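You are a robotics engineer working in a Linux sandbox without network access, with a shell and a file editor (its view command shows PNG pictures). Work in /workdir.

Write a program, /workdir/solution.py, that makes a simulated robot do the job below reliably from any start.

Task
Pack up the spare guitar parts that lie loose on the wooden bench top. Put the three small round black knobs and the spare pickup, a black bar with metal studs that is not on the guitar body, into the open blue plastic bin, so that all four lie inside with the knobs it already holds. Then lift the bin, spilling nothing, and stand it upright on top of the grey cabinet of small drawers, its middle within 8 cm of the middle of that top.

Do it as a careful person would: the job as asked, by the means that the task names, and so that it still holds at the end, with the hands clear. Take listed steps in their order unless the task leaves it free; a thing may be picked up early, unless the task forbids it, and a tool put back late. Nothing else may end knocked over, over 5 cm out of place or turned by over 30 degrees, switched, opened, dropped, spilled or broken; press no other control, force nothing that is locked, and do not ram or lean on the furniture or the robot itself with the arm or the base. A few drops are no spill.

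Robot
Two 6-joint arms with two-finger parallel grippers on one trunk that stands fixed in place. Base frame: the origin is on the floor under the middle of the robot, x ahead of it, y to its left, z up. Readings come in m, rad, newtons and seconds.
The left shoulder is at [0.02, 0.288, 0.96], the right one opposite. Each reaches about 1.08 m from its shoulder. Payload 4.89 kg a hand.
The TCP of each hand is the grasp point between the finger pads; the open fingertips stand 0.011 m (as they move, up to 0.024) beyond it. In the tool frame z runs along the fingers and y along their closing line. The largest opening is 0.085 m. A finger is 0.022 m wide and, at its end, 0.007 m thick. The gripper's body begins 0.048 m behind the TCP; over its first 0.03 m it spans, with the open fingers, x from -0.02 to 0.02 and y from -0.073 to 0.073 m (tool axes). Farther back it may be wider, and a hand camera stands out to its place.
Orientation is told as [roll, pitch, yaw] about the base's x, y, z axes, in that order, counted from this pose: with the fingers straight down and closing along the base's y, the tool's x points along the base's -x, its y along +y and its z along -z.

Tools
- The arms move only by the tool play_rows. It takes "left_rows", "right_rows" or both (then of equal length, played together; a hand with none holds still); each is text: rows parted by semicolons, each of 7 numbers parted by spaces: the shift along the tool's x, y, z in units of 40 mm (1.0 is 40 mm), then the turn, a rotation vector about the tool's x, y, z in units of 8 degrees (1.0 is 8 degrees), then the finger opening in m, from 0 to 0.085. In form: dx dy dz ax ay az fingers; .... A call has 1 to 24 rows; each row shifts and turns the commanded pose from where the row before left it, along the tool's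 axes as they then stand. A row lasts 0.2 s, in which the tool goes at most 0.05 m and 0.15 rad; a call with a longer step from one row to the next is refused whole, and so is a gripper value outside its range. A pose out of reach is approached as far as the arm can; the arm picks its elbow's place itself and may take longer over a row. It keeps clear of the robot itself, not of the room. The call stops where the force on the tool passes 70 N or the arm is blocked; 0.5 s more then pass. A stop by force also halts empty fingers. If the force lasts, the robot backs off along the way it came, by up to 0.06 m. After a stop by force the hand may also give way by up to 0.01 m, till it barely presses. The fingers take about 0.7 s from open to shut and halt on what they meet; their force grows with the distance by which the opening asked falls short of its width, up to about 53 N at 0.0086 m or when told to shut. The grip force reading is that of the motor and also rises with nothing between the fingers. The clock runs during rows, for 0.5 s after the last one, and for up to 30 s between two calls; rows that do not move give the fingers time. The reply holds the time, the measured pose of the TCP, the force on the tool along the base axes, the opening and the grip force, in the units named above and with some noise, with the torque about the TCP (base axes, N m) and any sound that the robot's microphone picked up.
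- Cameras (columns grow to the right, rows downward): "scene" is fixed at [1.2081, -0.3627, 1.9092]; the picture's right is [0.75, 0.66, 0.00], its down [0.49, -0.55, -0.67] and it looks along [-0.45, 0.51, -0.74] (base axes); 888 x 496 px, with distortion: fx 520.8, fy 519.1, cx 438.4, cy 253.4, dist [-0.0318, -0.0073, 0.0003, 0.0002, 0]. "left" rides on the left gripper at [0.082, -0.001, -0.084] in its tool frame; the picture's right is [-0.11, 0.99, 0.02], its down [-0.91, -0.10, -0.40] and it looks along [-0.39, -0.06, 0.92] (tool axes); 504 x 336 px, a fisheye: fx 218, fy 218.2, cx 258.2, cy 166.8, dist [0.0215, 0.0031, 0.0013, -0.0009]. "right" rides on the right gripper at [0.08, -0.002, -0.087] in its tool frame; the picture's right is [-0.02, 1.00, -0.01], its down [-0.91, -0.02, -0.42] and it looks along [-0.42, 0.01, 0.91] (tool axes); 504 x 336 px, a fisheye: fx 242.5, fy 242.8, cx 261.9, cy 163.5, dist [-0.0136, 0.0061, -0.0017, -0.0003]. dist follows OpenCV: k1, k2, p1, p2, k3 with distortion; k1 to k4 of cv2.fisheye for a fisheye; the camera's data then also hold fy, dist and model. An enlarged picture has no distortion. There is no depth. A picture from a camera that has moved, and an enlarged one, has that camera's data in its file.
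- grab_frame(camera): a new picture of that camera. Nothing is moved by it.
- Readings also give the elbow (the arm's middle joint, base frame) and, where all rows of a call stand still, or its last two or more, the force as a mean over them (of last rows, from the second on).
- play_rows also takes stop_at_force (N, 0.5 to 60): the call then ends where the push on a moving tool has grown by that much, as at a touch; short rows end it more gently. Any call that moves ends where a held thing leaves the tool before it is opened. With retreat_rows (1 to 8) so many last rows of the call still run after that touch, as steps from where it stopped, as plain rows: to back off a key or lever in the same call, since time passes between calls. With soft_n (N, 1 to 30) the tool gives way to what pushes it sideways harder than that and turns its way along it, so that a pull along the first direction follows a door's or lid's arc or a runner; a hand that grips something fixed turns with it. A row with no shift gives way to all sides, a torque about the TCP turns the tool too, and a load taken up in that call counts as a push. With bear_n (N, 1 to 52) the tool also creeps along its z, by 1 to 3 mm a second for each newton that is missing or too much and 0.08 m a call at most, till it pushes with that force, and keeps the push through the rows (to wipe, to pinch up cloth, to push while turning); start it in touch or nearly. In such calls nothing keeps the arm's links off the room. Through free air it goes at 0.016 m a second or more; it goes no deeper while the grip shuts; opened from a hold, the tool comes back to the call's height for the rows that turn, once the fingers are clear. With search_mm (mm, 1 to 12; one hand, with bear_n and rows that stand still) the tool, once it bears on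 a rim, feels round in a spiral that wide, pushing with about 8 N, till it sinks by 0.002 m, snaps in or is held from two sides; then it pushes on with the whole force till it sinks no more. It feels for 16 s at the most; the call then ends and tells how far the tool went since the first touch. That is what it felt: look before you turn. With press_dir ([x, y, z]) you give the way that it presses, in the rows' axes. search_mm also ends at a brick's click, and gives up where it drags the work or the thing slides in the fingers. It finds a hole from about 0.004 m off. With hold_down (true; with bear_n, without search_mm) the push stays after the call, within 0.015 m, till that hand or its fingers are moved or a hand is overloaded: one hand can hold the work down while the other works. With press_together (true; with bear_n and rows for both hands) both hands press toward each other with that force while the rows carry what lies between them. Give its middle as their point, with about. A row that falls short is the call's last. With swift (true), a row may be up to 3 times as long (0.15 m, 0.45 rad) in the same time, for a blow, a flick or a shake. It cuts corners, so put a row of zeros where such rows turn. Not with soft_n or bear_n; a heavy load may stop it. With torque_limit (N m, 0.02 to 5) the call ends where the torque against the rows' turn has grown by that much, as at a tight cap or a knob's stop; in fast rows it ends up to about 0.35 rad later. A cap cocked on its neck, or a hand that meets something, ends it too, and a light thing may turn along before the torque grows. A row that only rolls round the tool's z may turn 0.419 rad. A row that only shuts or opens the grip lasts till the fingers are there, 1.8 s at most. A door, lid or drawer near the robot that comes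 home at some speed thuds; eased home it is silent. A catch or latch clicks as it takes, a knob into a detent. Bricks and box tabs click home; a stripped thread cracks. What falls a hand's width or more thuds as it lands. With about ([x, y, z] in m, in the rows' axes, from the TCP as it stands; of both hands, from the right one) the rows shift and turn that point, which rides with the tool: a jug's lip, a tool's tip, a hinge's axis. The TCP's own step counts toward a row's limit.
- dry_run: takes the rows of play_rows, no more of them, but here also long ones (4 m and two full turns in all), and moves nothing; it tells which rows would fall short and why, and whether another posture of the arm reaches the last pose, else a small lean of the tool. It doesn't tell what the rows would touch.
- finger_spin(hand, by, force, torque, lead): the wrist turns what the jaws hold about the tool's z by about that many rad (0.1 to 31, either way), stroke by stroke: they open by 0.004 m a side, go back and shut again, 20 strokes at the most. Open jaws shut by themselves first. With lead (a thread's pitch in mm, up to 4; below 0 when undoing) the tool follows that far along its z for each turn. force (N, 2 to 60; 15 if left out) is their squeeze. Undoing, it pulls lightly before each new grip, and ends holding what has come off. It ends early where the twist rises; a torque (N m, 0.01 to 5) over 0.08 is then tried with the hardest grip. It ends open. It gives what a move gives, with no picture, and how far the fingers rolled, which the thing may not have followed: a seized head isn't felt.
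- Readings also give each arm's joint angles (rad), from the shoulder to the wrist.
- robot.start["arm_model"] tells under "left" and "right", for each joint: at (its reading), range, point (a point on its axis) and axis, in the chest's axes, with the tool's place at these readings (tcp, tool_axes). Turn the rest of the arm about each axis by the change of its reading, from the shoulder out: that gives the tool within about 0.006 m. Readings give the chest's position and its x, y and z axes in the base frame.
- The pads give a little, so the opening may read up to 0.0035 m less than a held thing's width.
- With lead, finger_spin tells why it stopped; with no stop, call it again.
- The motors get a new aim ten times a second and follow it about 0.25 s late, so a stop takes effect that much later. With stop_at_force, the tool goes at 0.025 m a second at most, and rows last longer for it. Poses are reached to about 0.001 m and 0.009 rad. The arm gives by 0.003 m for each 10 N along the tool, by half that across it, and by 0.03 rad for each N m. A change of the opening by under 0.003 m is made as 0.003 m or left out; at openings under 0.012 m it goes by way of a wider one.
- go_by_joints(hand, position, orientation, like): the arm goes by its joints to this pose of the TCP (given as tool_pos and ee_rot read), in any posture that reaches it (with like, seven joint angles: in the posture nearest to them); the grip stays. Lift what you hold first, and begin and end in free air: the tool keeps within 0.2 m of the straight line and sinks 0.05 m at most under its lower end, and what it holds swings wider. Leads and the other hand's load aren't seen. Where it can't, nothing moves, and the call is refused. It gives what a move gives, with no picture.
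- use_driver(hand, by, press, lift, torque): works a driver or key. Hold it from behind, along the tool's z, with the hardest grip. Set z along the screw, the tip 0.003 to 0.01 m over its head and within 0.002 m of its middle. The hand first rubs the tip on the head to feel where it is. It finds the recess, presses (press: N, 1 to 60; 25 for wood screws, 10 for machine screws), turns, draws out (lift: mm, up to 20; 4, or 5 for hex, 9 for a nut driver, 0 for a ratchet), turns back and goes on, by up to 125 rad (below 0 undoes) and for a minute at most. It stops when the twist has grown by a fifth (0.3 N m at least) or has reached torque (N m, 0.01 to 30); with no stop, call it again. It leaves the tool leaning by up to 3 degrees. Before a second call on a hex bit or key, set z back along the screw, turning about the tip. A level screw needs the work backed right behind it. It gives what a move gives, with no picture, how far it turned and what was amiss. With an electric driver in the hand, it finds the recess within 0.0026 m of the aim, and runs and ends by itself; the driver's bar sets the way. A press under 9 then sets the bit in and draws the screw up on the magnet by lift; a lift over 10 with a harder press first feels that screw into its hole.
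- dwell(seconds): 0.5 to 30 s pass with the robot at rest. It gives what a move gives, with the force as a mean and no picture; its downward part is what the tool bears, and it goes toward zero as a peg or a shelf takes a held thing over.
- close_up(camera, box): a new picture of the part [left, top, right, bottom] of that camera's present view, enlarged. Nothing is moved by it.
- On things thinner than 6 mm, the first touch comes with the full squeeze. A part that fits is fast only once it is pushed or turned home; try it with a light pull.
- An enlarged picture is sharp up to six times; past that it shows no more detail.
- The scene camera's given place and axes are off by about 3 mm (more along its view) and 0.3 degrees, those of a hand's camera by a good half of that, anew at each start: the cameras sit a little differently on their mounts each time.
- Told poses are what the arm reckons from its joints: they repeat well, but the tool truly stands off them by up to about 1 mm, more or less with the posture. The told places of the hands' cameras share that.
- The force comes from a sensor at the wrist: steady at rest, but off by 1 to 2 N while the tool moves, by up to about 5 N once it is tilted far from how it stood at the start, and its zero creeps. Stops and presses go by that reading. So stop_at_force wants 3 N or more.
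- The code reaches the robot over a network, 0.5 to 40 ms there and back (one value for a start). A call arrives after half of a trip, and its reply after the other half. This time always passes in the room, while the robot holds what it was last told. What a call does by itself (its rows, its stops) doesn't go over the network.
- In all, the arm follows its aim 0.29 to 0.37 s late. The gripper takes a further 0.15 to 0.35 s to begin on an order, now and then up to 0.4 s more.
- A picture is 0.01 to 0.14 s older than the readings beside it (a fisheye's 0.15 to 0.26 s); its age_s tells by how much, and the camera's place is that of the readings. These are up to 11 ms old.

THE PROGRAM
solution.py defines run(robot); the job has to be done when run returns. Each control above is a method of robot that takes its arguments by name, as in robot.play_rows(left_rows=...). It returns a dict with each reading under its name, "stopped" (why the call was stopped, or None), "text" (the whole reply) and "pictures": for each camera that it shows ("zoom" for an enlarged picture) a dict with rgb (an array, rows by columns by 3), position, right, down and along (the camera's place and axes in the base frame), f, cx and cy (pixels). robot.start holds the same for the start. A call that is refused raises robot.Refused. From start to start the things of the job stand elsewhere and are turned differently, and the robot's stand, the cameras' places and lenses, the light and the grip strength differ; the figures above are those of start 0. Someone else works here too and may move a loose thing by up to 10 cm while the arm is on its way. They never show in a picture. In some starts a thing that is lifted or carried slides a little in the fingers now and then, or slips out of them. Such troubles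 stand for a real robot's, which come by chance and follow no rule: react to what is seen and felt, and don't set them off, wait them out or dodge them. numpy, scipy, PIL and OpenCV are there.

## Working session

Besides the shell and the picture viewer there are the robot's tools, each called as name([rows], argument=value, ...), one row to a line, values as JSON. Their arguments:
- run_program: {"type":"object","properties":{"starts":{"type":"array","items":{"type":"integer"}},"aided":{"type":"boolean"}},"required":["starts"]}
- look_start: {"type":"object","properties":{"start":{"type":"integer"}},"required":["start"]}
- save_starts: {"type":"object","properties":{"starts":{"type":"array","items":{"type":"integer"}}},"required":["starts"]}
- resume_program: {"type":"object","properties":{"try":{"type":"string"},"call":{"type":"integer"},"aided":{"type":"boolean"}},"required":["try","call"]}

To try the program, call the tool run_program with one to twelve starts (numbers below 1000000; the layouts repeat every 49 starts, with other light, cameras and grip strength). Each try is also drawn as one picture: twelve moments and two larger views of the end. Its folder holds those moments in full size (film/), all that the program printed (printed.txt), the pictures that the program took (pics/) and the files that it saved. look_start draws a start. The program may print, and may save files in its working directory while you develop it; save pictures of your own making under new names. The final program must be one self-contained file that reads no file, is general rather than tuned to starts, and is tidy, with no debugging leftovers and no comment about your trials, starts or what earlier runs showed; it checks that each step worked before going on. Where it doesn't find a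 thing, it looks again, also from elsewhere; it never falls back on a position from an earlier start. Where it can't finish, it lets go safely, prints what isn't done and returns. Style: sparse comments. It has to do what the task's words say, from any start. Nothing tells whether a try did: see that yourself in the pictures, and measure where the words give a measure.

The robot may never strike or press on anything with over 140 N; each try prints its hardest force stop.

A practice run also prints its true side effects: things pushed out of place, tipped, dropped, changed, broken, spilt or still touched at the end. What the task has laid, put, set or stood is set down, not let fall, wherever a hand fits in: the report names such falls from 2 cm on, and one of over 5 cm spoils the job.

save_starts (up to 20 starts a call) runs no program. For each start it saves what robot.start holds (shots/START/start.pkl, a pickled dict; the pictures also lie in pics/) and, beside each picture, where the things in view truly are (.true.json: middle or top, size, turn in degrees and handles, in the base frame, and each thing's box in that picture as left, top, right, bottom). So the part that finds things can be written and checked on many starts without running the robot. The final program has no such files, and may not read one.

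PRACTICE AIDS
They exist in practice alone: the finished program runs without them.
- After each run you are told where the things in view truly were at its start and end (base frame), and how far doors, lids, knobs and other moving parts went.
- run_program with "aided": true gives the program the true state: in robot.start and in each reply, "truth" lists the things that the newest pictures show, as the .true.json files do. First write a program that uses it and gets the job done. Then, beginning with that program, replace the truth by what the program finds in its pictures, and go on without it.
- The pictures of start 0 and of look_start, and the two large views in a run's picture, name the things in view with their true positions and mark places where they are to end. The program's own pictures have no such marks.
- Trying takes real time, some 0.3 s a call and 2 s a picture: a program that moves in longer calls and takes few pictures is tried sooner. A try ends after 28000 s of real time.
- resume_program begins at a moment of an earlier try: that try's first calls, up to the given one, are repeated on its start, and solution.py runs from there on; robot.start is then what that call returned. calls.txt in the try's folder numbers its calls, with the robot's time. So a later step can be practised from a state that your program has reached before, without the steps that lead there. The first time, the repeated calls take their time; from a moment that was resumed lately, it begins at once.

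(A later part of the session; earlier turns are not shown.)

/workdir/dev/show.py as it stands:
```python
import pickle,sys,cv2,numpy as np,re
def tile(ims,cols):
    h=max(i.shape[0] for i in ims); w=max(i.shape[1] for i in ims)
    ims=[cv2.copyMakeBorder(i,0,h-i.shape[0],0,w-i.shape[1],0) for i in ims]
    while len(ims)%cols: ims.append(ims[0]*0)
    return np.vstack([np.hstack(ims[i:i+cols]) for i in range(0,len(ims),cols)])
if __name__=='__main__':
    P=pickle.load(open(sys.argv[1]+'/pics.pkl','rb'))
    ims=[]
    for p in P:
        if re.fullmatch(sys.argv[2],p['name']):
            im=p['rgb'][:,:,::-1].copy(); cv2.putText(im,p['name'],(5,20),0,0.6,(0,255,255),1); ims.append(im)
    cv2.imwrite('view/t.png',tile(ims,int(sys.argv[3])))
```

```bash
cd /workdir && ls -la . src dev runs && wc -l src/* dev/* && cat src/00_head.py src/10_geometry.py
```

```text
.:
total 76
drwxr-xr-x  9 agent agent  4096 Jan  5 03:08 .
drwxr-xr-x 22 root  root   4096 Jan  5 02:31 ..
drwxr-xr-x  2 agent agent  4096 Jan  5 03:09 dev
-rw-r--r--  1 agent agent  1004 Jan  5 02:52 mont.py
drwxr-xr-x  2 agent agent  4096 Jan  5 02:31 pics
drwxr-xr-x  8 agent agent  4096 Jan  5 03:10 runs
drwxr-xr-x 41 agent agent  4096 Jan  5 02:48 shots
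-rw-r--r--  1 agent agent 29765 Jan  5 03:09 solution.py
drwxr-xr-x  2 agent agent  4096 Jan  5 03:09 src
drwxr-xr-x  3 agent agent  4096 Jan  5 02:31 start0
-rw-r--r--  1 agent agent   664 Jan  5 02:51 summ.py
drwxr-xr-x  2 agent agent  4096 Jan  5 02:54 view

dev:
total 72
drwxr-xr-x 2 agent agent 4096 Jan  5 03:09 .
drwxr-xr-x 9 agent agent 4096 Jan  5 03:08 ..
-rw-r--r-- 1 agent agent 2857 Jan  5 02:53 base.py
-rw-r--r-- 1 agent agent 1635 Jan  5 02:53 e1.py
-rw-r--r-- 1 agent agent 1904 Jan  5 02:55 e2.py
-rw-r--r-- 1 agent agent 2009 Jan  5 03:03 e3.py
-rw-r--r-- 1 agent agent 1794 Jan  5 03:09 e4.py
-rw-r--r-- 1 agent agent 1180 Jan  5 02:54 g1.py
-rw-r--r-- 1 agent agent 2255 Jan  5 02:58 g2.py
-rw-r--r-- 1 agent agent 1675 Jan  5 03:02 g3.py
-rw-r--r-- 1 agent agent  775 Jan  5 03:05 g4.py
-rw-r--r-- 1 agent agent 2538 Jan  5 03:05 g5.py
-rw-r--r-- 1 agent agent 1070 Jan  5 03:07 g6.py
-rw-r--r-- 1 agent agent 1423 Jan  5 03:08 lib.py
-rw-r--r-- 1 agent agent 1863 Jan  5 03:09 rec.py
-rw-r--r-- 1 agent agent  650 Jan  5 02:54 show.py
-rw-r--r-- 1 agent agent  166 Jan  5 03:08 t1.py
-rw-r--r-- 1 agent agent  283 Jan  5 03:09 t2.py

runs:
total 32
drwxr-xr-x 8 agent agent 4096 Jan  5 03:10 .
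drwxr-xr-x 9 agent agent 4096 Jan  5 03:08 ..
drwxr-xr-x 4 agent agent 4096 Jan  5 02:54 003_start0
drwxr-xr-x 4 agent agent 4096 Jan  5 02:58 004_start0
drwxr-xr-x 4 agent agent 4096 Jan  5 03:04 005_start14
drwxr-xr-x 4 agent agent 4096 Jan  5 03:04 005_start19
drwxr-xr-x 4 agent agent 4096 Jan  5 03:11 006_start17
drwxr-xr-x 4 agent agent 4096 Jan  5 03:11 006_start2

src:
total 44
drwxr-xr-x 2 agent agent 4096 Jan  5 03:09 .
drwxr-xr-x 9 agent agent 4096 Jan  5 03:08 ..
-rw-r--r-- 1 agent agent 1020 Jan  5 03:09 00_head.py
-rw-r--r-- 1 agent agent 5832 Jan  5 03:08 10_geometry.py
-rw-r--r-- 1 agent agent 5484 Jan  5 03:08 20_view.py
-rw-r--r-- 1 agent agent 2724 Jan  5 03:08 21_bin.py
-rw-r--r-- 1 agent agent 2926 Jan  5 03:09 22_bench.py
-rw-r--r-- 1 agent agent 8122 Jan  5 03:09 30_arm.py
   28 src/00_head.py
  155 src/10_geometry.py
  121 src/20_view.py
   61 src/21_bin.py
   65 src/22_bench.py
  152 src/30_arm.py
   56 dev/base.py
   28 dev/e1.py
   34 dev/e2.py
   32 dev/e3.py
   32 dev/e4.py
   26 dev/g1.py
   34 dev/g2.py
   28 dev/g3.py
   15 dev/g4.py
   43 dev/g5.py
   21 dev/g6.py
   26 dev/lib.py
   30 dev/rec.py
   13 dev/show.py
    4 dev/t1.py
    4 dev/t2.py
 1008 total
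"""Pack the loose knobs and the spare pickup into the blue bin and stand the bin on the drawer cabinet.

A pose is [x, y, z, yaw, lean, roll]; a positive lean points the fingers towards the yaw direction.
Shapes are given at a nominal size; their scale and all places are measured in each run.
"""
from collections import namedtuple
from dataclasses import dataclass, replace

import cv2
import numpy as np
from scipy import ndimage, optimize
from scipy.spatial.transform import Rotation

UP = np.array([0.0, 0.0, 1.0])
FINGERS_DOWN = np.diag([-1.0, 1.0, -1.0])
DEG = np.pi / 180

BIN_X, BIN_Y, BIN_RIM, BIN_LIP = 0.124, 0.0785, 0.132, 0.073  # half length, half width, heights; +x is the low front
BIN_WALL, BIN_RETURN = 0.003, 0.012
CABINET_X, CABINET_Y, CABINET_HEIGHT = 0.214, 0.08, 0.317  # half length, half depth, height; -y is the drawer side
KNOB_RADIUS, KNOB_HEIGHT = 0.0125, 0.017
PICKUP_X, PICKUP_Y, PICKUP_HEIGHT = 0.0495, 0.01, 0.019


class Setback(Exception):
    """A step did not work as planned."""


# ---------------------------------------------------------------- geometry

def wrap(angle):
    return (angle + np.pi) % (2 * np.pi) - np.pi


def heading(angle):
    return np.stack([np.cos(angle), np.sin(angle), np.zeros_like(angle)], -1)


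def unit(v):
    return v / (np.linalg.norm(v, axis=-1, keepdims=True) + 1e-12)


def grid(*ranges):
    return np.stack(np.meshgrid(*ranges, indexing="ij"), -1).astype(float)


def combinations(*ranges):
    return grid(*ranges).reshape(-1, len(ranges))


def rotation(angles):
    angles = np.asarray(angles, float)
    flat = Rotation.from_euler("ZYX", angles.reshape(-1, 3) * [1, -1, 1]).as_matrix()
    return flat.reshape(angles.shape[:-1] + (3, 3))


def tool_axes(pose):
    return rotation(pose[..., 3:]) @ FINGERS_DOWN


def tool_to_world(pose, points):
    return points @ np.swapaxes(tool_axes(pose), -1, -2) + pose[..., None, :3]


def shifted(pose, shift):
    pose = np.array(pose, float)
    pose[..., :3] += shift
    return pose


def at_height(pose, z):
    pose = np.array(pose, float)
    pose[..., 2] = z
    return pose


def polyline(corners, step):
    corners = np.asarray(corners, float)
    legs = [np.linspace(a, b, int(np.linalg.norm(b - a) / step) + 1, endpoint=False)
            for a, b in zip(corners, corners[1:])]
    return np.vstack(legs + [corners[-1:]])


def edge_samples(edges, step):
    """Points inside the given segments, with the direction of the segment at each."""
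    points, directions = [], []
    for a, b in np.asarray(edges, float):
        count = int(np.linalg.norm(b - a) / step) + 1
        points.append(a + (b - a) * (np.arange(count)[:, None] + 0.5) / count)
        directions.append(np.tile(unit(b - a), (count, 1)))
    return np.vstack(points), np.vstack(directions)


def box_distance(points, low, high):
    outside = np.maximum(np.asarray(low) - points, points - np.asarray(high))
    return np.linalg.norm(np.maximum(outside, 0), axis=-1) + np.minimum(outside.max(-1), 0)


@dataclass
class Body:
    """A rigid thing: the middle of its foot, its [yaw, lean, roll] and its scale."""
    foot: np.ndarray
    angles: np.ndarray
    scale: float

    @classmethod
    def upright(cls, foot, yaw, scale):
        return cls(np.array(foot, float), np.array([yaw, 0.0, 0.0]), scale)

    @property
    def yaw(self):
        return self.angles[0]

    def to_world(self, points):
        return np.asarray(points) * self.scale @ rotation(self.angles).T + self.foot

    def to_local(self, points):
        return (points - self.foot) @ rotation(self.angles) / self.scale

    def nudged(self, change):
        return Body(self.foot + change[:3], self.angles + change[3:6], self.scale + change[6])


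def tip_length(opening):
    """How far the fingertips stand beyond the TCP."""
    return np.sqrt(0.0571 ** 2 - (opening / 2 - 0.0055) ** 2) - 0.0332


def finger_points(opening):
    """Outline of the finger on the tool's +y side."""
    tip, pad = tip_length(opening), opening / 2
    knuckle_y = np.interp(opening, [0, 0.03, 0.085], [0.0615, 0.0655, 0.069])
    knuckle_z = np.interp(opening, [0, 0.085], [-0.063, -0.086])
    outer = polyline([(0.011, pad, tip - 0.037), (0.011, pad, tip), (0.011, pad + 0.007, tip),
                      (0.009, pad + 0.014, tip - 0.006), (0.013, pad + 0.014, tip - 0.036),
                      (0.013, pad + 0.031, tip - 0.047), (0.013, knuckle_y, knuckle_z + 0.004),
                      (0.013, knuckle_y, knuckle_z - 0.004), (0.015, 0.04, -0.095)], 0.01)
    inner = polyline([(0.0195, pad + 0.012, tip - 0.04), (0.0195, 0.02, -0.08)], 0.01)
    half = np.vstack([outer, inner])
    return np.vstack([half, half * [-1, 1, 1]])


def hand_points(opening, lens):
    """Outline of the whole hand in tool axes: fingers, palm, body, connector box and camera."""
    finger = finger_points(opening)
    palm = [polyline([(side * 0.014, y, -0.048), (side * 0.02, y, -0.078)], 0.01)
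            for side in (-1, 1) for y in (-0.016, 0, 0.016)]
    body = [0.039 * heading(np.arange(16) * np.pi / 8) + UP * z for z in (-0.1, -0.115, -0.13, -0.16, -0.2)]
    connector = combinations([-0.056], [-0.018, 0, 0.018], [-0.081, -0.094, -0.107, -0.12])
    camera = [lens + polyline([(-0.045, y, -0.028), (-0.015, y, -0.006), (0.009, y, 0.005), (0.02, y, -0.018)], 0.01)
              for y in (-0.015, 0, 0.015)]
    return np.vstack([finger, finger * [1, -1, 1], *palm, *body, connector, *camera])


def bin_faces():
    x, y, rim, lip, inner = BIN_X, BIN_Y, BIN_RIM, BIN_LIP, BIN_Y - BIN_RETURN
    return [[(-x, -y, 0), (x, -y, 0), (x, y, 0), (-x, y, 0)],
            [(-x, -y, 0), (-x, y, 0), (-x, y, rim), (-x, -y, rim)],
            [(-x, y, 0), (x, y, 0), (x, y, rim), (-x, y, rim)],
            [(-x, -y, 0), (x, -y, 0), (x, -y, rim), (-x, -y, rim)],
            [(x, -y, 0), (x, y, 0), (x, y, rim), (x, inner, rim), (x, inner, lip),
             (x, -inner, lip), (x, -inner, rim), (x, -y, rim)]]


BIN_OUTLINES = [polyline(face + face[:1], 0.02) for face in bin_faces()]
BIN_EDGES = edge_samples(sorted({tuple(sorted(edge)) for face in bin_faces()
                                 for edge in zip(face, face[1:] + face[:1])}), 0.008)


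def distance_to_bin_walls(bin_, points):
    local = bin_.to_local(points)
    local[..., 1] = abs(local[..., 1])
    walls = [((-BIN_X, BIN_Y - BIN_WALL, 0), (BIN_X, BIN_Y, BIN_RIM)),
             ((-BIN_X, -BIN_Y, 0), (BIN_WALL - BIN_X, BIN_Y, BIN_RIM)),
             ((BIN_X - BIN_WALL, -BIN_Y, 0), (BIN_X, BIN_Y, BIN_LIP)),
             ((BIN_X - BIN_WALL, BIN_Y - BIN_RETURN, 0), (BIN_X, BIN_Y, BIN_RIM))]
    return bin_.scale * np.min([box_distance(local, *wall) for wall in walls], axis=0)


def distance_to_bin(bin_, points):
    return bin_.scale * box_distance(bin_.to_local(points), (-BIN_X, -BIN_Y, -1), (BIN_X, BIN_Y, BIN_RIM))
```

```bash
cd /workdir && cat src/20_view.py src/21_bin.py src/22_bench.py
```

```text
# ---------------------------------------------------------------- pictures

def blur(image, sigma):
    return cv2.GaussianBlur(image, (0, 0), sigma)


def disc(radius):
    size = 2 * int(round(radius)) + 1
    return cv2.getStructuringElement(cv2.MORPH_ELLIPSE, (size, size))


def sample(image, pixels):
    """Bilinear lookup at any array of pixels; zero outside the image."""
    count = pixels[..., 0].size
    padded = np.zeros((max(1, -(-count // 1024)) * 1024, 2), np.float32)
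    padded[:count] = np.clip(pixels.reshape(-1, 2), -9999, 9999)
    values = cv2.remap(image, padded.reshape(-1, 1024, 2), None, cv2.INTER_LINEAR)
    return values.reshape((-1,) + image.shape[2:])[:count].reshape(pixels.shape[:-1] + image.shape[2:])


class View:
    """A picture with its camera. `hidden` lists point clouds whose outlines block the sight."""

    def __init__(self, picture, hidden=()):
        self.position = np.asarray(picture["position"], float)
        self.axes = np.stack([picture["right"], picture["down"], picture["along"]], 1)
        self.focal = np.array([picture["f"], picture.get("fy", picture["f"])])
        self.centre = np.array([picture["cx"], picture["cy"]])
        self.dist = picture.get("dist")
        self.fisheye = picture.get("model") == "fisheye"
        self.rgb = blur(picture["rgb"].astype(np.float32), 0.7)
        red, green, blue = np.moveaxis(self.rgb, -1, 0)
        self.blueness = (blue - np.maximum(red, green)) / (blue + 10)
        self.blue = np.clip((self.blueness - 0.07) / 0.1, 0, 1)
        self.clear = self._clear_pixels(hidden)

    def _clear_pixels(self, hidden):
        blocked = np.zeros(self.rgb.shape[:2], np.uint8)
        if self.fisheye:
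            offsets = grid(*map(np.arange, blocked.shape))[..., ::-1] - self.centre
            blocked[np.linalg.norm(offsets / self.focal, axis=-1) > 1.08] = 1
        for cloud in hidden:
            ahead = cloud[(cloud - self.position) @ self.axes[:, 2] > 0.01]
            if len(ahead) > 2:
                cv2.fillConvexPoly(blocked, cv2.convexHull(self.pixels(ahead)), 1)
        return 1 - cv2.dilate(blocked, disc(5)).astype(np.float32)

    def project(self, points):
        x, y, z = np.moveaxis((np.asarray(points) - self.position) @ self.axes, -1, 0)
        k = self.dist
        if self.fisheye:
            radius = np.hypot(x, y) + 1e-12
            angle = np.minimum(np.arctan2(radius, z), 1.5)
            gain = angle * np.polyval([*k[3::-1], 1], angle ** 2) / radius
            u, v = x * gain, y * gain
        else:
            u, v = x / np.maximum(z, 1e-3), y / np.maximum(z, 1e-3)
            if k is not None:
                r2 = np.minimum(u * u + v * v, 2)
                gain = np.polyval([k[4], k[1], k[0], 1], r2)
                u, v = (u * gain + 2 * k[2] * u * v + k[3] * (r2 + 2 * u * u),
                        v * gain + 2 * k[3] * u * v + k[2] * (r2 + 2 * v * v))
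        return np.stack([u, v], -1) * self.focal + self.centre - 0.5

    def pixels(self, points):
        return np.clip(self.project(points), -9999, 9999).round().astype(np.int32)

    def sees(self, pixels):
        return sample(self.clear, pixels) > 0.99

    def pixel_size(self, points):
        return np.linalg.norm(points - self.position, axis=-1) / self.focal[0]

    def edge_normals(self, points, directions):
        along = unit(self.project(points + 0.001 * directions) - self.project(points))
        return along[..., ::-1] * [1, -1]


def fit_to_edges(views, body, edges_of, strength_of, free, reaches):
    """Move the body until its edges lie on those in the pictures.

    `free` indexes [x, y, z, yaw, lean, roll, scale]; `reaches` are the search distances of the passes.
    Returns the body and the share of its visible edge points that found a match.
    """
    def moved(values):
        change = np.zeros(7)
        change[free] = values
        return body.nudged(change)

    def misses(values):
        trial = moved(values)
        return np.concatenate([((view.project(trial.to_world(local)) - found) * normals).sum(1) * size
                               for view, local, found, normals, size in matches] + [0.02 * values])

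    share = 0.0
    for reach in reaches:
        matches, visible = [], 0
        for view in views:
            local, normals = edges_of(view, body)
            if not len(local):
                continue
            world = body.to_world(local)
            pixels, size = view.project(world), view.pixel_size(world)
            span = int(np.clip(reach / np.median(size), 3, 60))
            steps = np.arange(-span, span + 0.1, 0.5)
            lines = pixels[:, None] + steps[:, None] * normals[:, None]
            strength = strength_of(view, lines, normals[:, None]) * view.sees(lines)
            best = (strength * (1 - 0.6 * (steps / span) ** 2)).argmax(1)
            rows = np.arange(len(best))
            good = strength[rows, best] > 1
            visible += view.sees(pixels).sum()
            matches.append((view, local[good], lines[rows, best][good], normals[good], size[good]))
        if sum(len(match[1]) for match in matches) < 15:
            return body, 0.0
        result = optimize.least_squares(misses, np.zeros(len(free)), loss="cauchy", f_scale=reach / 4,
                                        x_scale=0.01, max_nfev=8)
        body = moved(result.x)
        share = min(1.0, (abs(result.fun[:-len(free)]) < reach / 2).sum() / max(visible, 30))
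    return body, share


# ---------------------------------------------------------------- seeing the bin

def bin_silhouette(view, bin_):
    mask = np.zeros(view.blue.shape, np.float32)
    for outline in BIN_OUTLINES:
        cv2.fillPoly(mask, [view.pixels(bin_.to_world(outline))], 1)
    return mask


def bin_contour(view, bin_):
    local, directions = BIN_EDGES
    world = bin_.to_world(local)
    pixels, normals = view.project(world), view.edge_normals(world, directions @ rotation(bin_.angles).T)
    mask = bin_silhouette(view, bin_)
    outward = sample(mask, pixels - 3 * normals) - sample(mask, pixels + 3 * normals)
    keep = (abs(outward) > 0.9) & view.sees(pixels - 3 * normals) & view.sees(pixels + 3 * normals)
    return local[keep], (normals * np.sign(outward)[:, None])[keep]


def blue_edge_strength(view, pixels, normals):
    step = np.linalg.norm(sample(view.rgb, pixels + normals) - sample(view.rgb, pixels - normals), axis=-1)
    ends = sample(view.blue, pixels - 3 * normals) - sample(view.blue, pixels + 3 * normals)
    return step * ends * view.sees(pixels + 3 * normals) / 5


def blue_overlap(views, bin_):
    shares = []
    for view in views:
        mask = bin_silhouette(view, bin_)
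        near = cv2.dilate(mask, np.ones((41, 41), np.uint8)) * view.clear
        union = (np.maximum(mask, view.blue) * near).sum()
        if union > 300:
            shares.append((mask * view.blue * near).sum() / union)
    return np.mean(shares) if shares else 0.0


def fit_bin(views, bin_, free, reaches=(0.02, 0.01, 0.005, 0.004)):
    return fit_to_edges(views, bin_, bin_contour, blue_edge_strength, free, reaches)


def search_bin(views, foot, scale, free):
    """Fit the bin near a place without knowing which way it faces."""
    fits = [fit_bin(views, Body.upright(foot, yaw, scale), [0, 1, 3], (0.05, 0.04, 0.03))[0]
            for yaw in np.arange(8) * np.pi / 4]
    fits = [fit_bin(views, fit, free, (0.03, 0.02, 0.015)) for fit in fits]
    return max(fits, key=lambda fit: blue_overlap(views, fit[0]) + 0.3 * fit[1])


def spot_bin(views):
    """The bin where most views agree on a blue volume of its size, or None."""
    cells = grid(np.arange(0.2, 1.3, 0.025), np.arange(-1, 1, 0.025), np.arange(0.6, 1.25, 0.025))
    votes = np.sort([sample(np.clip(view.blueness / 0.3, 0, 1) ** 2 * view.clear, view.project(cells))
                     for view in views], axis=0)
    density = ndimage.uniform_filter(votes[-2] * votes.sum(0), 5)
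    if density.max() < 0.2:
        return None
    middle = cells[density > 0.85 * density.max()].mean(0)
    bin_, share = search_bin(views, middle - UP * BIN_RIM / 2, 1.0, [0, 1, 2, 3, 6])
    return bin_ if share > 0.4 and 0.7 < bin_.scale < 1.3 else None


# ---------------------------------------------------------------- seeing the bench

class Plan:
    """A square grid on a level plane, on which pictures are laid out as seen from above."""

    def __init__(self, middle, half, cell):
        self.middle, self.cell, self.count = np.array(middle, float), cell, int(half / cell)
        steps = np.arange(-self.count, self.count + 1) * cell
        self.points = grid(steps, steps, [0])[:, :, 0] + self.middle

    def picture(self, view):
        pixels = view.project(self.points)
        spread = 0.4 * self.cell / view.pixel_size(self.middle)
        return sample(blur(view.rgb, spread) if spread > 0.6 else view.rgb, pixels), view.sees(pixels)

    def lookup(self, values, points):
        cells = (points - self.middle)[..., 1::-1] / self.cell + self.count
        return sample(values.astype(np.float32), cells)


def compare_with_wood(rgb, where):
    """Brightness relative to the wood that prevails in `where`, and the distance from its tint."""
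    light = rgb[..., :2].mean(-1) + 1
    wood = np.median(rgb[where & (light >= np.percentile(light[where], 55))], axis=0)
    tint = (rgb + 2) / (rgb + 2).sum(-1, keepdims=True) - wood / wood.sum()
    return light / wood[:2].mean(), np.linalg.norm(tint, axis=-1)


def wood_in(view, plan, where):
    rgb, seen = plan.picture(view)
    if (seen & where).sum() < 1500:
        return np.zeros_like(seen)
    light, tint = compare_with_wood(rgb, seen & where)
    return seen & (light > 0.6) & (light < 1.5) & (tint < 0.045)


class Bench:
    """The top that the bin stands on, bounded by its two edges towards the robot."""

    def __init__(self, views, bin_):
        plan = Plan(bin_.foot, 0.95, 0.005)
        near_bin = np.linalg.norm(plan.points - bin_.foot, axis=-1) < 0.4
        near_robot = np.linalg.norm(plan.points[..., :2], axis=-1) < np.linalg.norm(bin_.foot[:2]) + 0.25
        wood = (np.sum([wood_in(view, plan, near_bin) for view in views], axis=0) >= 2) & near_robot
        labels, _ = ndimage.label(cv2.morphologyEx(wood.astype(np.uint8), cv2.MORPH_OPEN, disc(3)))
        sizes = np.bincount(labels.ravel())
        points = plan.points[(labels > 0) & (sizes[labels] > 1200)]
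        if len(points) < 2000:
            raise Setback("the bench top was not seen")
        self.middle = points.mean(0)

        def edge(angle):
            depth = points @ heading(angle)
            start = np.percentile(depth, 0.3)
            return start, (abs(depth - start) < 0.012).sum()

        away = np.arctan2(self.middle[1], self.middle[0])
        self.yaw = max(away + np.arange(-90, 0, 0.5) * DEG, key=lambda a: edge(a)[1] + edge(a + np.pi / 2)[1])
        self.inward = heading(self.yaw + np.array([0, np.pi / 2]))
        self.edges = np.array([edge(self.yaw)[0], edge(self.yaw + np.pi / 2)[0]])

    def from_edge(self, points):
        return (points @ self.inward.T - self.edges).min(-1)
```

```bash
cd /workdir && cat src/30_arm.py dev/lib.py dev/rec.py dev/e4.py
```

```text
# ---------------------------------------------------------------- the arms

Posture = namedtuple("Posture", "bearing radius spare swing twist joints")


class Arm:
    def __init__(self, robot, name):
        self.robot, self.name = robot, name
        self.side = 1 if name == "left" else -1
        self.reading = robot.start
        model = robot.start["arm_model"][name]
        point, axis = np.array(model["point"]), np.array(model["axis"])
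        self.base = point[0] + robot.start["chest position"]
        self.upper_arm, self.forearm = (np.linalg.norm(np.cross(point[b] - point[a], axis[1]))
                                        for a, b in ((1, 3), (3, 4)))
        self.wrist_offset = abs((point[5] - point[0]) @ axis[1])
        self.wrist_length = abs((point[6] - point[4]) @ axis[5])
        self.hand_length = abs((model["tcp"] - point[5]) @ axis[6])
        self.pose = self.measured
        self.opening = 0.085
        self.lens = (robot.start["pictures"][name]["position"] - self.pose[:3]) @ tool_axes(self.pose)

    @property
    def measured(self):
        roll, pitch, yaw = self.reading[self.name + "_ee_rot"]
        return np.array([*self.reading[self.name + "_tool_pos"], yaw, -pitch, roll])

    @property
    def width(self):
        return self.reading[self.name + "_width"]

    def outline(self, opening):
        return hand_points(opening, self.lens)

    def posture(self, poses):
        """Elbow-up inverse kinematics: the arm's bearing, its spare reach, two wrist angles and wrist points."""
        axes = tool_axes(poses)
        x, z = axes[..., 0], axes[..., 2]
        wrist = poses[..., :3] - self.hand_length * z - self.base
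        radius = np.hypot(wrist[..., 0], wrist[..., 1])
        bearing = np.arctan2(wrist[..., 1], wrist[..., 0])
        bearing = bearing + self.side * np.arcsin(np.minimum(self.wrist_offset / radius, 1))
        ahead, aside = heading(bearing), heading(bearing + np.pi / 2)
        link = unit(np.cross(z, aside))
        forearm_end = wrist - self.wrist_length * link + self.side * self.wrist_offset * aside
        return Posture(bearing=bearing, radius=radius,
                       spare=self.upper_arm + self.forearm - np.linalg.norm(forearm_end, axis=-1),
                       swing=np.arcsin(np.clip((z * aside).sum(-1), -1, 1)),
                       twist=np.arctan2((x * np.cross(z, link)).sum(-1), -(x * link).sum(-1)),
                       joints=np.stack([wrist, wrist - self.wrist_length * link, forearm_end], -2) + self.base)

    def slack(self, poses):
        """How comfortably poses are reached, roughly in metres; negative where they are not."""
        posture = self.posture(poses)
        return np.min([posture.spare - 0.008,
                       posture.radius - 0.3,
                       np.hypot(*np.moveaxis(poses[..., :2] - self.base[:2], -1, 0)) - 0.26,
                       posture.joints[..., 0, 0] - 0.16,
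                       0.1 * (62 * DEG - abs(posture.swing)),
                       0.1 * (165 * DEG - abs(posture.twist)),
                       0.2 * (66 * DEG + self.side * posture.bearing),
                       0.2 * (110 * DEG - self.side * posture.bearing)], axis=0)

    def unwound(self, pose):
        """The same pose, with the yaw that the last joint reaches without passing its limit."""
        posture = self.posture(pose)
        yaw = posture.bearing + posture.twist
        return np.array([*pose[:3], yaw + wrap(pose[3] - yaw), *pose[4:]])

    def route(self, poses, step):
        """Poses one row apart along straight legs, bent where these would leave the arm's reach."""
        corners = [self.unwound(np.asarray(pose, float)) for pose in poses]
        path = np.vstack([np.linspace(a, b, 60) for a, b in zip(corners, corners[1:])])
        ends = self.posture(path[[0, -1]])
        for _ in range(4):
            posture = self.posture(path)
            push = (np.minimum(posture.spare - min(0.012, *ends.spare), 0)
                    - np.minimum(posture.radius - min(0.34, *ends.radius), 0))
            path[:, :3] += push[:, None] * heading(posture.bearing)
        changes = np.diff(path, axis=0)
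        effort = np.maximum(np.linalg.norm(changes[:, :3], axis=1), abs(changes[:, 3:]).sum(1) / 3.2) / step
        progress = np.concatenate([[0], np.cumsum(effort + 1e-9)])
        marks = np.linspace(0, progress[-1], int(progress[-1]) + 2)
        return np.stack([np.interp(marks, progress, column) for column in path.T], 1)

    def _play(self, path, **options):
        axes = tool_axes(path)
        shifts = np.einsum("ni,nij->nj", np.diff(path[:, :3], axis=0), axes[:-1]) / 0.04
        turns = Rotation.from_matrix(np.swapaxes(axes[:-1], 1, 2) @ axes[1:]).as_rotvec() / (8 * DEG)
        rows = ";".join(" ".join(f"{value:.5f}" for value in (*shift, *turn, self.opening))
                        for shift, turn in zip(shifts, turns))
        self.reading = self.robot.play_rows(**{self.name + "_rows": rows}, **options)
        miss = self.measured - path[-1]
        miss[3:] = wrap(miss[3:])
        arrived = not self.reading["stopped"] and abs(miss[:3]).max() < 0.006 and abs(miss[3:]).max() < 0.06
        # Rows build on the commanded pose, which the readings only show with the joints' play.
        self.pose = path[-1] + (0.25 if arrived else 1) * miss
        return arrived

    def try_go(self, *poses, step=0.04, **options):
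        path = self.route([self.pose, *poses], step)
        return all(self._play(path[i:i + 25], **options) for i in range(0, len(path) - 1, 24))

    def go(self, *poses, **options):
        if not self.try_go(*poses, **options):
            raise Setback(f"the {self.name} arm did not arrive ({self.reading['stopped'] or 'out of reach'})")

    def travel(self, pose, height, **options):
        """Go by way of at least this height."""
        top = max(height, self.pose[2], pose[2])
        self.go(at_height(self.pose, top), at_height(pose, top), pose, **options)

    def touches(self, pose, force=4, step=0.005):
        return not self.try_go(pose, step=step, stop_at_force=force)

    def grip(self, opening):
        self.opening = float(np.clip(opening, 0, 0.085))
        self._play(np.tile(self.pose, (3, 1)))
        return self.width

    def upward_force(self):
        self.reading = self.robot.dwell(seconds=0.6)
        return self.reading[self.name + "_force"][2]

    def view(self, picture, held=()):
        finger = finger_points(self.width)
        clouds = [finger, finger * [1, -1, 1], combinations([-0.02, 0.02], [-0.04, 0.04], [-0.048, -0.08]), *held]
        return View(picture, [tool_to_world(self.measured, cloud) for cloud in clouds])

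    def look(self, held=()):
        return self.view(self.robot.grab_frame(camera=self.name)["pictures"][self.name], held)

    def zoom(self, target, radius):
        """An enlarged picture of the ball of this radius around the target."""
        wide = self.look()
        middle, half = wide.project(target), wide.focal[0] * np.arctan(radius / np.linalg.norm(target - wide.position))
        box = np.clip([*(middle - half), *(middle + half)], 0, np.tile(wide.clear.shape[::-1], 2) - 1)
        return self.view(self.robot.close_up(camera=self.name, box=[int(v) for v in box])["pictures"]["zoom"])

    def viewpoint(self, target, direction, distance, lowest):
        """The cost and pose of the best view of the target, past the fingers and nearly along the direction."""
        angles = combinations(np.arange(-180, 180, 15), np.arange(-50, 71, 10), np.arange(-40, 41, 10)) * DEG
        axes = rotation(angles) @ FINGERS_DOWN
        sight = axes @ [-np.sin(11 * DEG), 0, np.cos(11 * DEG)]
        poses = np.hstack([target - distance * sight - axes @ self.lens, angles])
        twist = self.posture(poses).twist
        cost = (np.arccos(np.clip(sight @ unit(direction), -1, 1)) + 0.15 * abs(angles[:, 2])
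                + 0.04 * abs(twist - self.posture(self.pose).twist) + 0.02 * abs(twist))
        cost[(self.slack(poses) < 0.005) | (poses[:, 2] < lowest)] = np.inf
        return cost.min(), poses[cost.argmin()]


import glob,pickle,json,time,sys,types
sys.path.insert(0,'/workdir/dev')
from show import tile
_src=''.join(open(f).read() for f in sorted(glob.glob('/workdir/src/*.py')))
open('/tmp/sol.py','w').write(_src); sys.path.insert(0,'/tmp'); sys.dont_write_bytecode=True
from sol import *
import sol
np.set_printoptions(suppress=True,linewidth=200)
def load(s):
    d=pickle.load(open(f'/workdir/shots/{s}/start.pkl','rb'))
    return d,json.load(open(f'/workdir/shots/{s}/pics/000_scene.true.json'))['things']
def named(th,n): return [t for t in th if t['name']==n]
def true_bin(th):
    b=named(th,'knob bin')[0]
    h=np.array(b['handles'][0])-b['centre']
    return Body.upright([*b['centre'][:2],b['foot_top_z'][0]],np.arctan2(h[1],h[0]),b['size'][1]/0.2487)
def true_cab(th):
    c=named(th,'parts cabinet top')[0]; k=c['size'][0]/0.41
    return Body.upright(np.array(c['top'])-UP*k*CABINET_HEIGHT,c['yaw']*DEG,k)
def err(a,b): return '%s yaw %.1f s %.3f'%(((a.foot-b.foot)*1000).round(1),wrap(a.yaw-b.yaw)/DEG,a.scale-b.scale)
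def tpose(d,h):
    r=d[h+'_ee_rot']; return np.array([*d[h+'_tool_pos'],r[2],-r[1],r[0]])
def hview(pic,d,h):
    f=finger_points(d[h+'_width']); p=tpose(d,h)
    return View(pic,[tool_to_world(p,c) for c in (f,f*[1,-1,1],combinations([-0.02,0.02],[-0.04,0.04],[-0.048,-0.08]))])
def start_views(d): return [View(d['pictures']['scene'])]+[hview(d['pictures'][h],d,h) for h in('left','right')]

# ---- development only
import pickle, time
np.set_printoptions(suppress=True,linewidth=200,precision=4)
def named(th,n): return [t for t in th if t['name']==n]
def true_bin(th):
    b=named(th,'knob bin')[0]
    h=np.array(b['handles'][0])-b['centre']
    return Body.upright([*b['centre'][:2],b['foot_top_z'][0]],np.arctan2(h[1],h[0]),b['size'][1]/0.2487)
def true_cab(th):
    c=named(th,'parts cabinet top')[0]; k=c['size'][0]/0.41
    return Body.upright(np.array(c['top'])-UP*k*CABINET_HEIGHT,c['yaw']*DEG,k)
def err(a,b): return '%s yaw %.1f s %.3f'%(((a.foot-b.foot)*1000).round(1),wrap(a.yaw-b.yaw)/DEG,a.scale-b.scale)
class Rec:
    def __init__(s,robot):
        s.r=robot; s.start=robot.start; s.Refused=robot.Refused; s.pics=[]; s.tag=''; s.truth=robot.start.get('truth')
        s.state={k:v for k,v in robot.start.items() if k not in('pictures','text','truth','arm_model')}
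    def __getattr__(s,n):
        def f(**k):
            r=getattr(s.r,n)(**k)
            if r.get('truth') is not None: s.truth=r['truth']
            s.state.update({a:v for a,v in r.items() if a not in('pictures','text','truth')})
            extra={a:v for a,v in r.items() if a not in s.start and 'joints allow' not in a and 'mean' not in a}
            if r.get('stopped') or (extra and n not in('grab_frame','close_up')): print('   [%.0f %s]'%(s.state['clock'],s.tag),n,(r.get('stopped') or '')[:110],extra)
            for c,p in (r.get('pictures') or {}).items():
                p=dict(p); p['rgb']=cv2.imencode('.jpg',p['rgb'],[cv2.IMWRITE_JPEG_QUALITY,97,cv2.IMWRITE_JPEG_SAMPLING_FACTOR,cv2.IMWRITE_JPEG_SAMPLING_FACTOR_444])[1]
                p.update(name=s.tag,cam=k.get('camera'),zoom=c=='zoom',truth=r.get('truth'),state=dict(s.state)); s.pics.append(p)
            return r
        return f
    def save(s): pickle.dump(s.pics,open('pics.pkl','wb'))
def run(robot):
    rec=Rec(robot)
    try: collect(rec)
    finally: rec.save()
def collect(robot):
    th=robot.start['truth']; L,R=Arm(robot,'left'),Arm(robot,'right'); arms=(L,R)
    V=[View(robot.start['pictures']['scene'])]+[a.view(robot.start['pictures'][a.name]) for a in arms]
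    b=spot_bin(V); z0=true_bin(th).foot[2]
    def use(arm):
        o=R if arm is L else L
        p=np.array([*(o.base+0.35*heading(o.side*25*DEG))[:2],z0+0.48,o.side*25*DEG,0,0])
        if np.linalg.norm(o.pose[:3]-p[:3])>0.03: o.travel(p,z0+0.2)
    def look(target,direction,distance,lowest,arms=arms):
        (c,p),a=min(((a.viewpoint(target,direction,distance,lowest),a) for a in arms),key=lambda x:x[0][0]+0.15*np.linalg.norm(x[1].pose[:3]-x[0][1][:3]))
        use(a); a.travel(p,z0+0.2); return a
    robot.tag='bin'
    for sg in(-1,1):
        mid=b.to_world([0,0,BIN_RIM]); a=look(mid,-UP+sg*0.35*np.cross(UP,unit(mid*[1,1,0])),0.3,z0+0.2); a.zoom(mid,0.19)
    B=Bench(V,true_bin(th))
    robot.tag='survey'
    for u,n in[(0.45,0.17),(0.15,0.17),(0.15,0.45),(0.45,0.45)]:
        t=(B.edges+[u,n])@B.inward+UP*z0; a=look(t,-UP,0.42,z0+0.28); a.zoom(t,0.28)
    robot.tag='pan'; use(L)
    for az in(-25,25):
        d=B.middle-L.base; az0=np.arctan2(d[1],d[0])
        L.travel(np.array([*(L.base+0.52*heading(az0+az*DEG))[:2],z0+0.5,B.yaw+(70-az*0.5)*DEG,45*DEG,0]),z0+0.45); L.look()
    robot.grab_frame(camera='scene')
    robot.tag='cab'; c=true_cab(th)
    for az in(45,85):
        t=c.to_world([0,-0.04,0.22]); look(t,heading(c.yaw+az*DEG)-0.6*UP,0.58,z0+0.4,[L]); L.zoom(t,0.33)
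    for t in named(th,'control knob')+named(th,'spare pickup'):
        robot.tag=t['name']; p=np.array(t['centre'])+np.random.uniform(-0.015,0.015,3)*[1,1,0]; a=look(p,-UP,0.28,z0+0.17); a.zoom(p,0.12)
```

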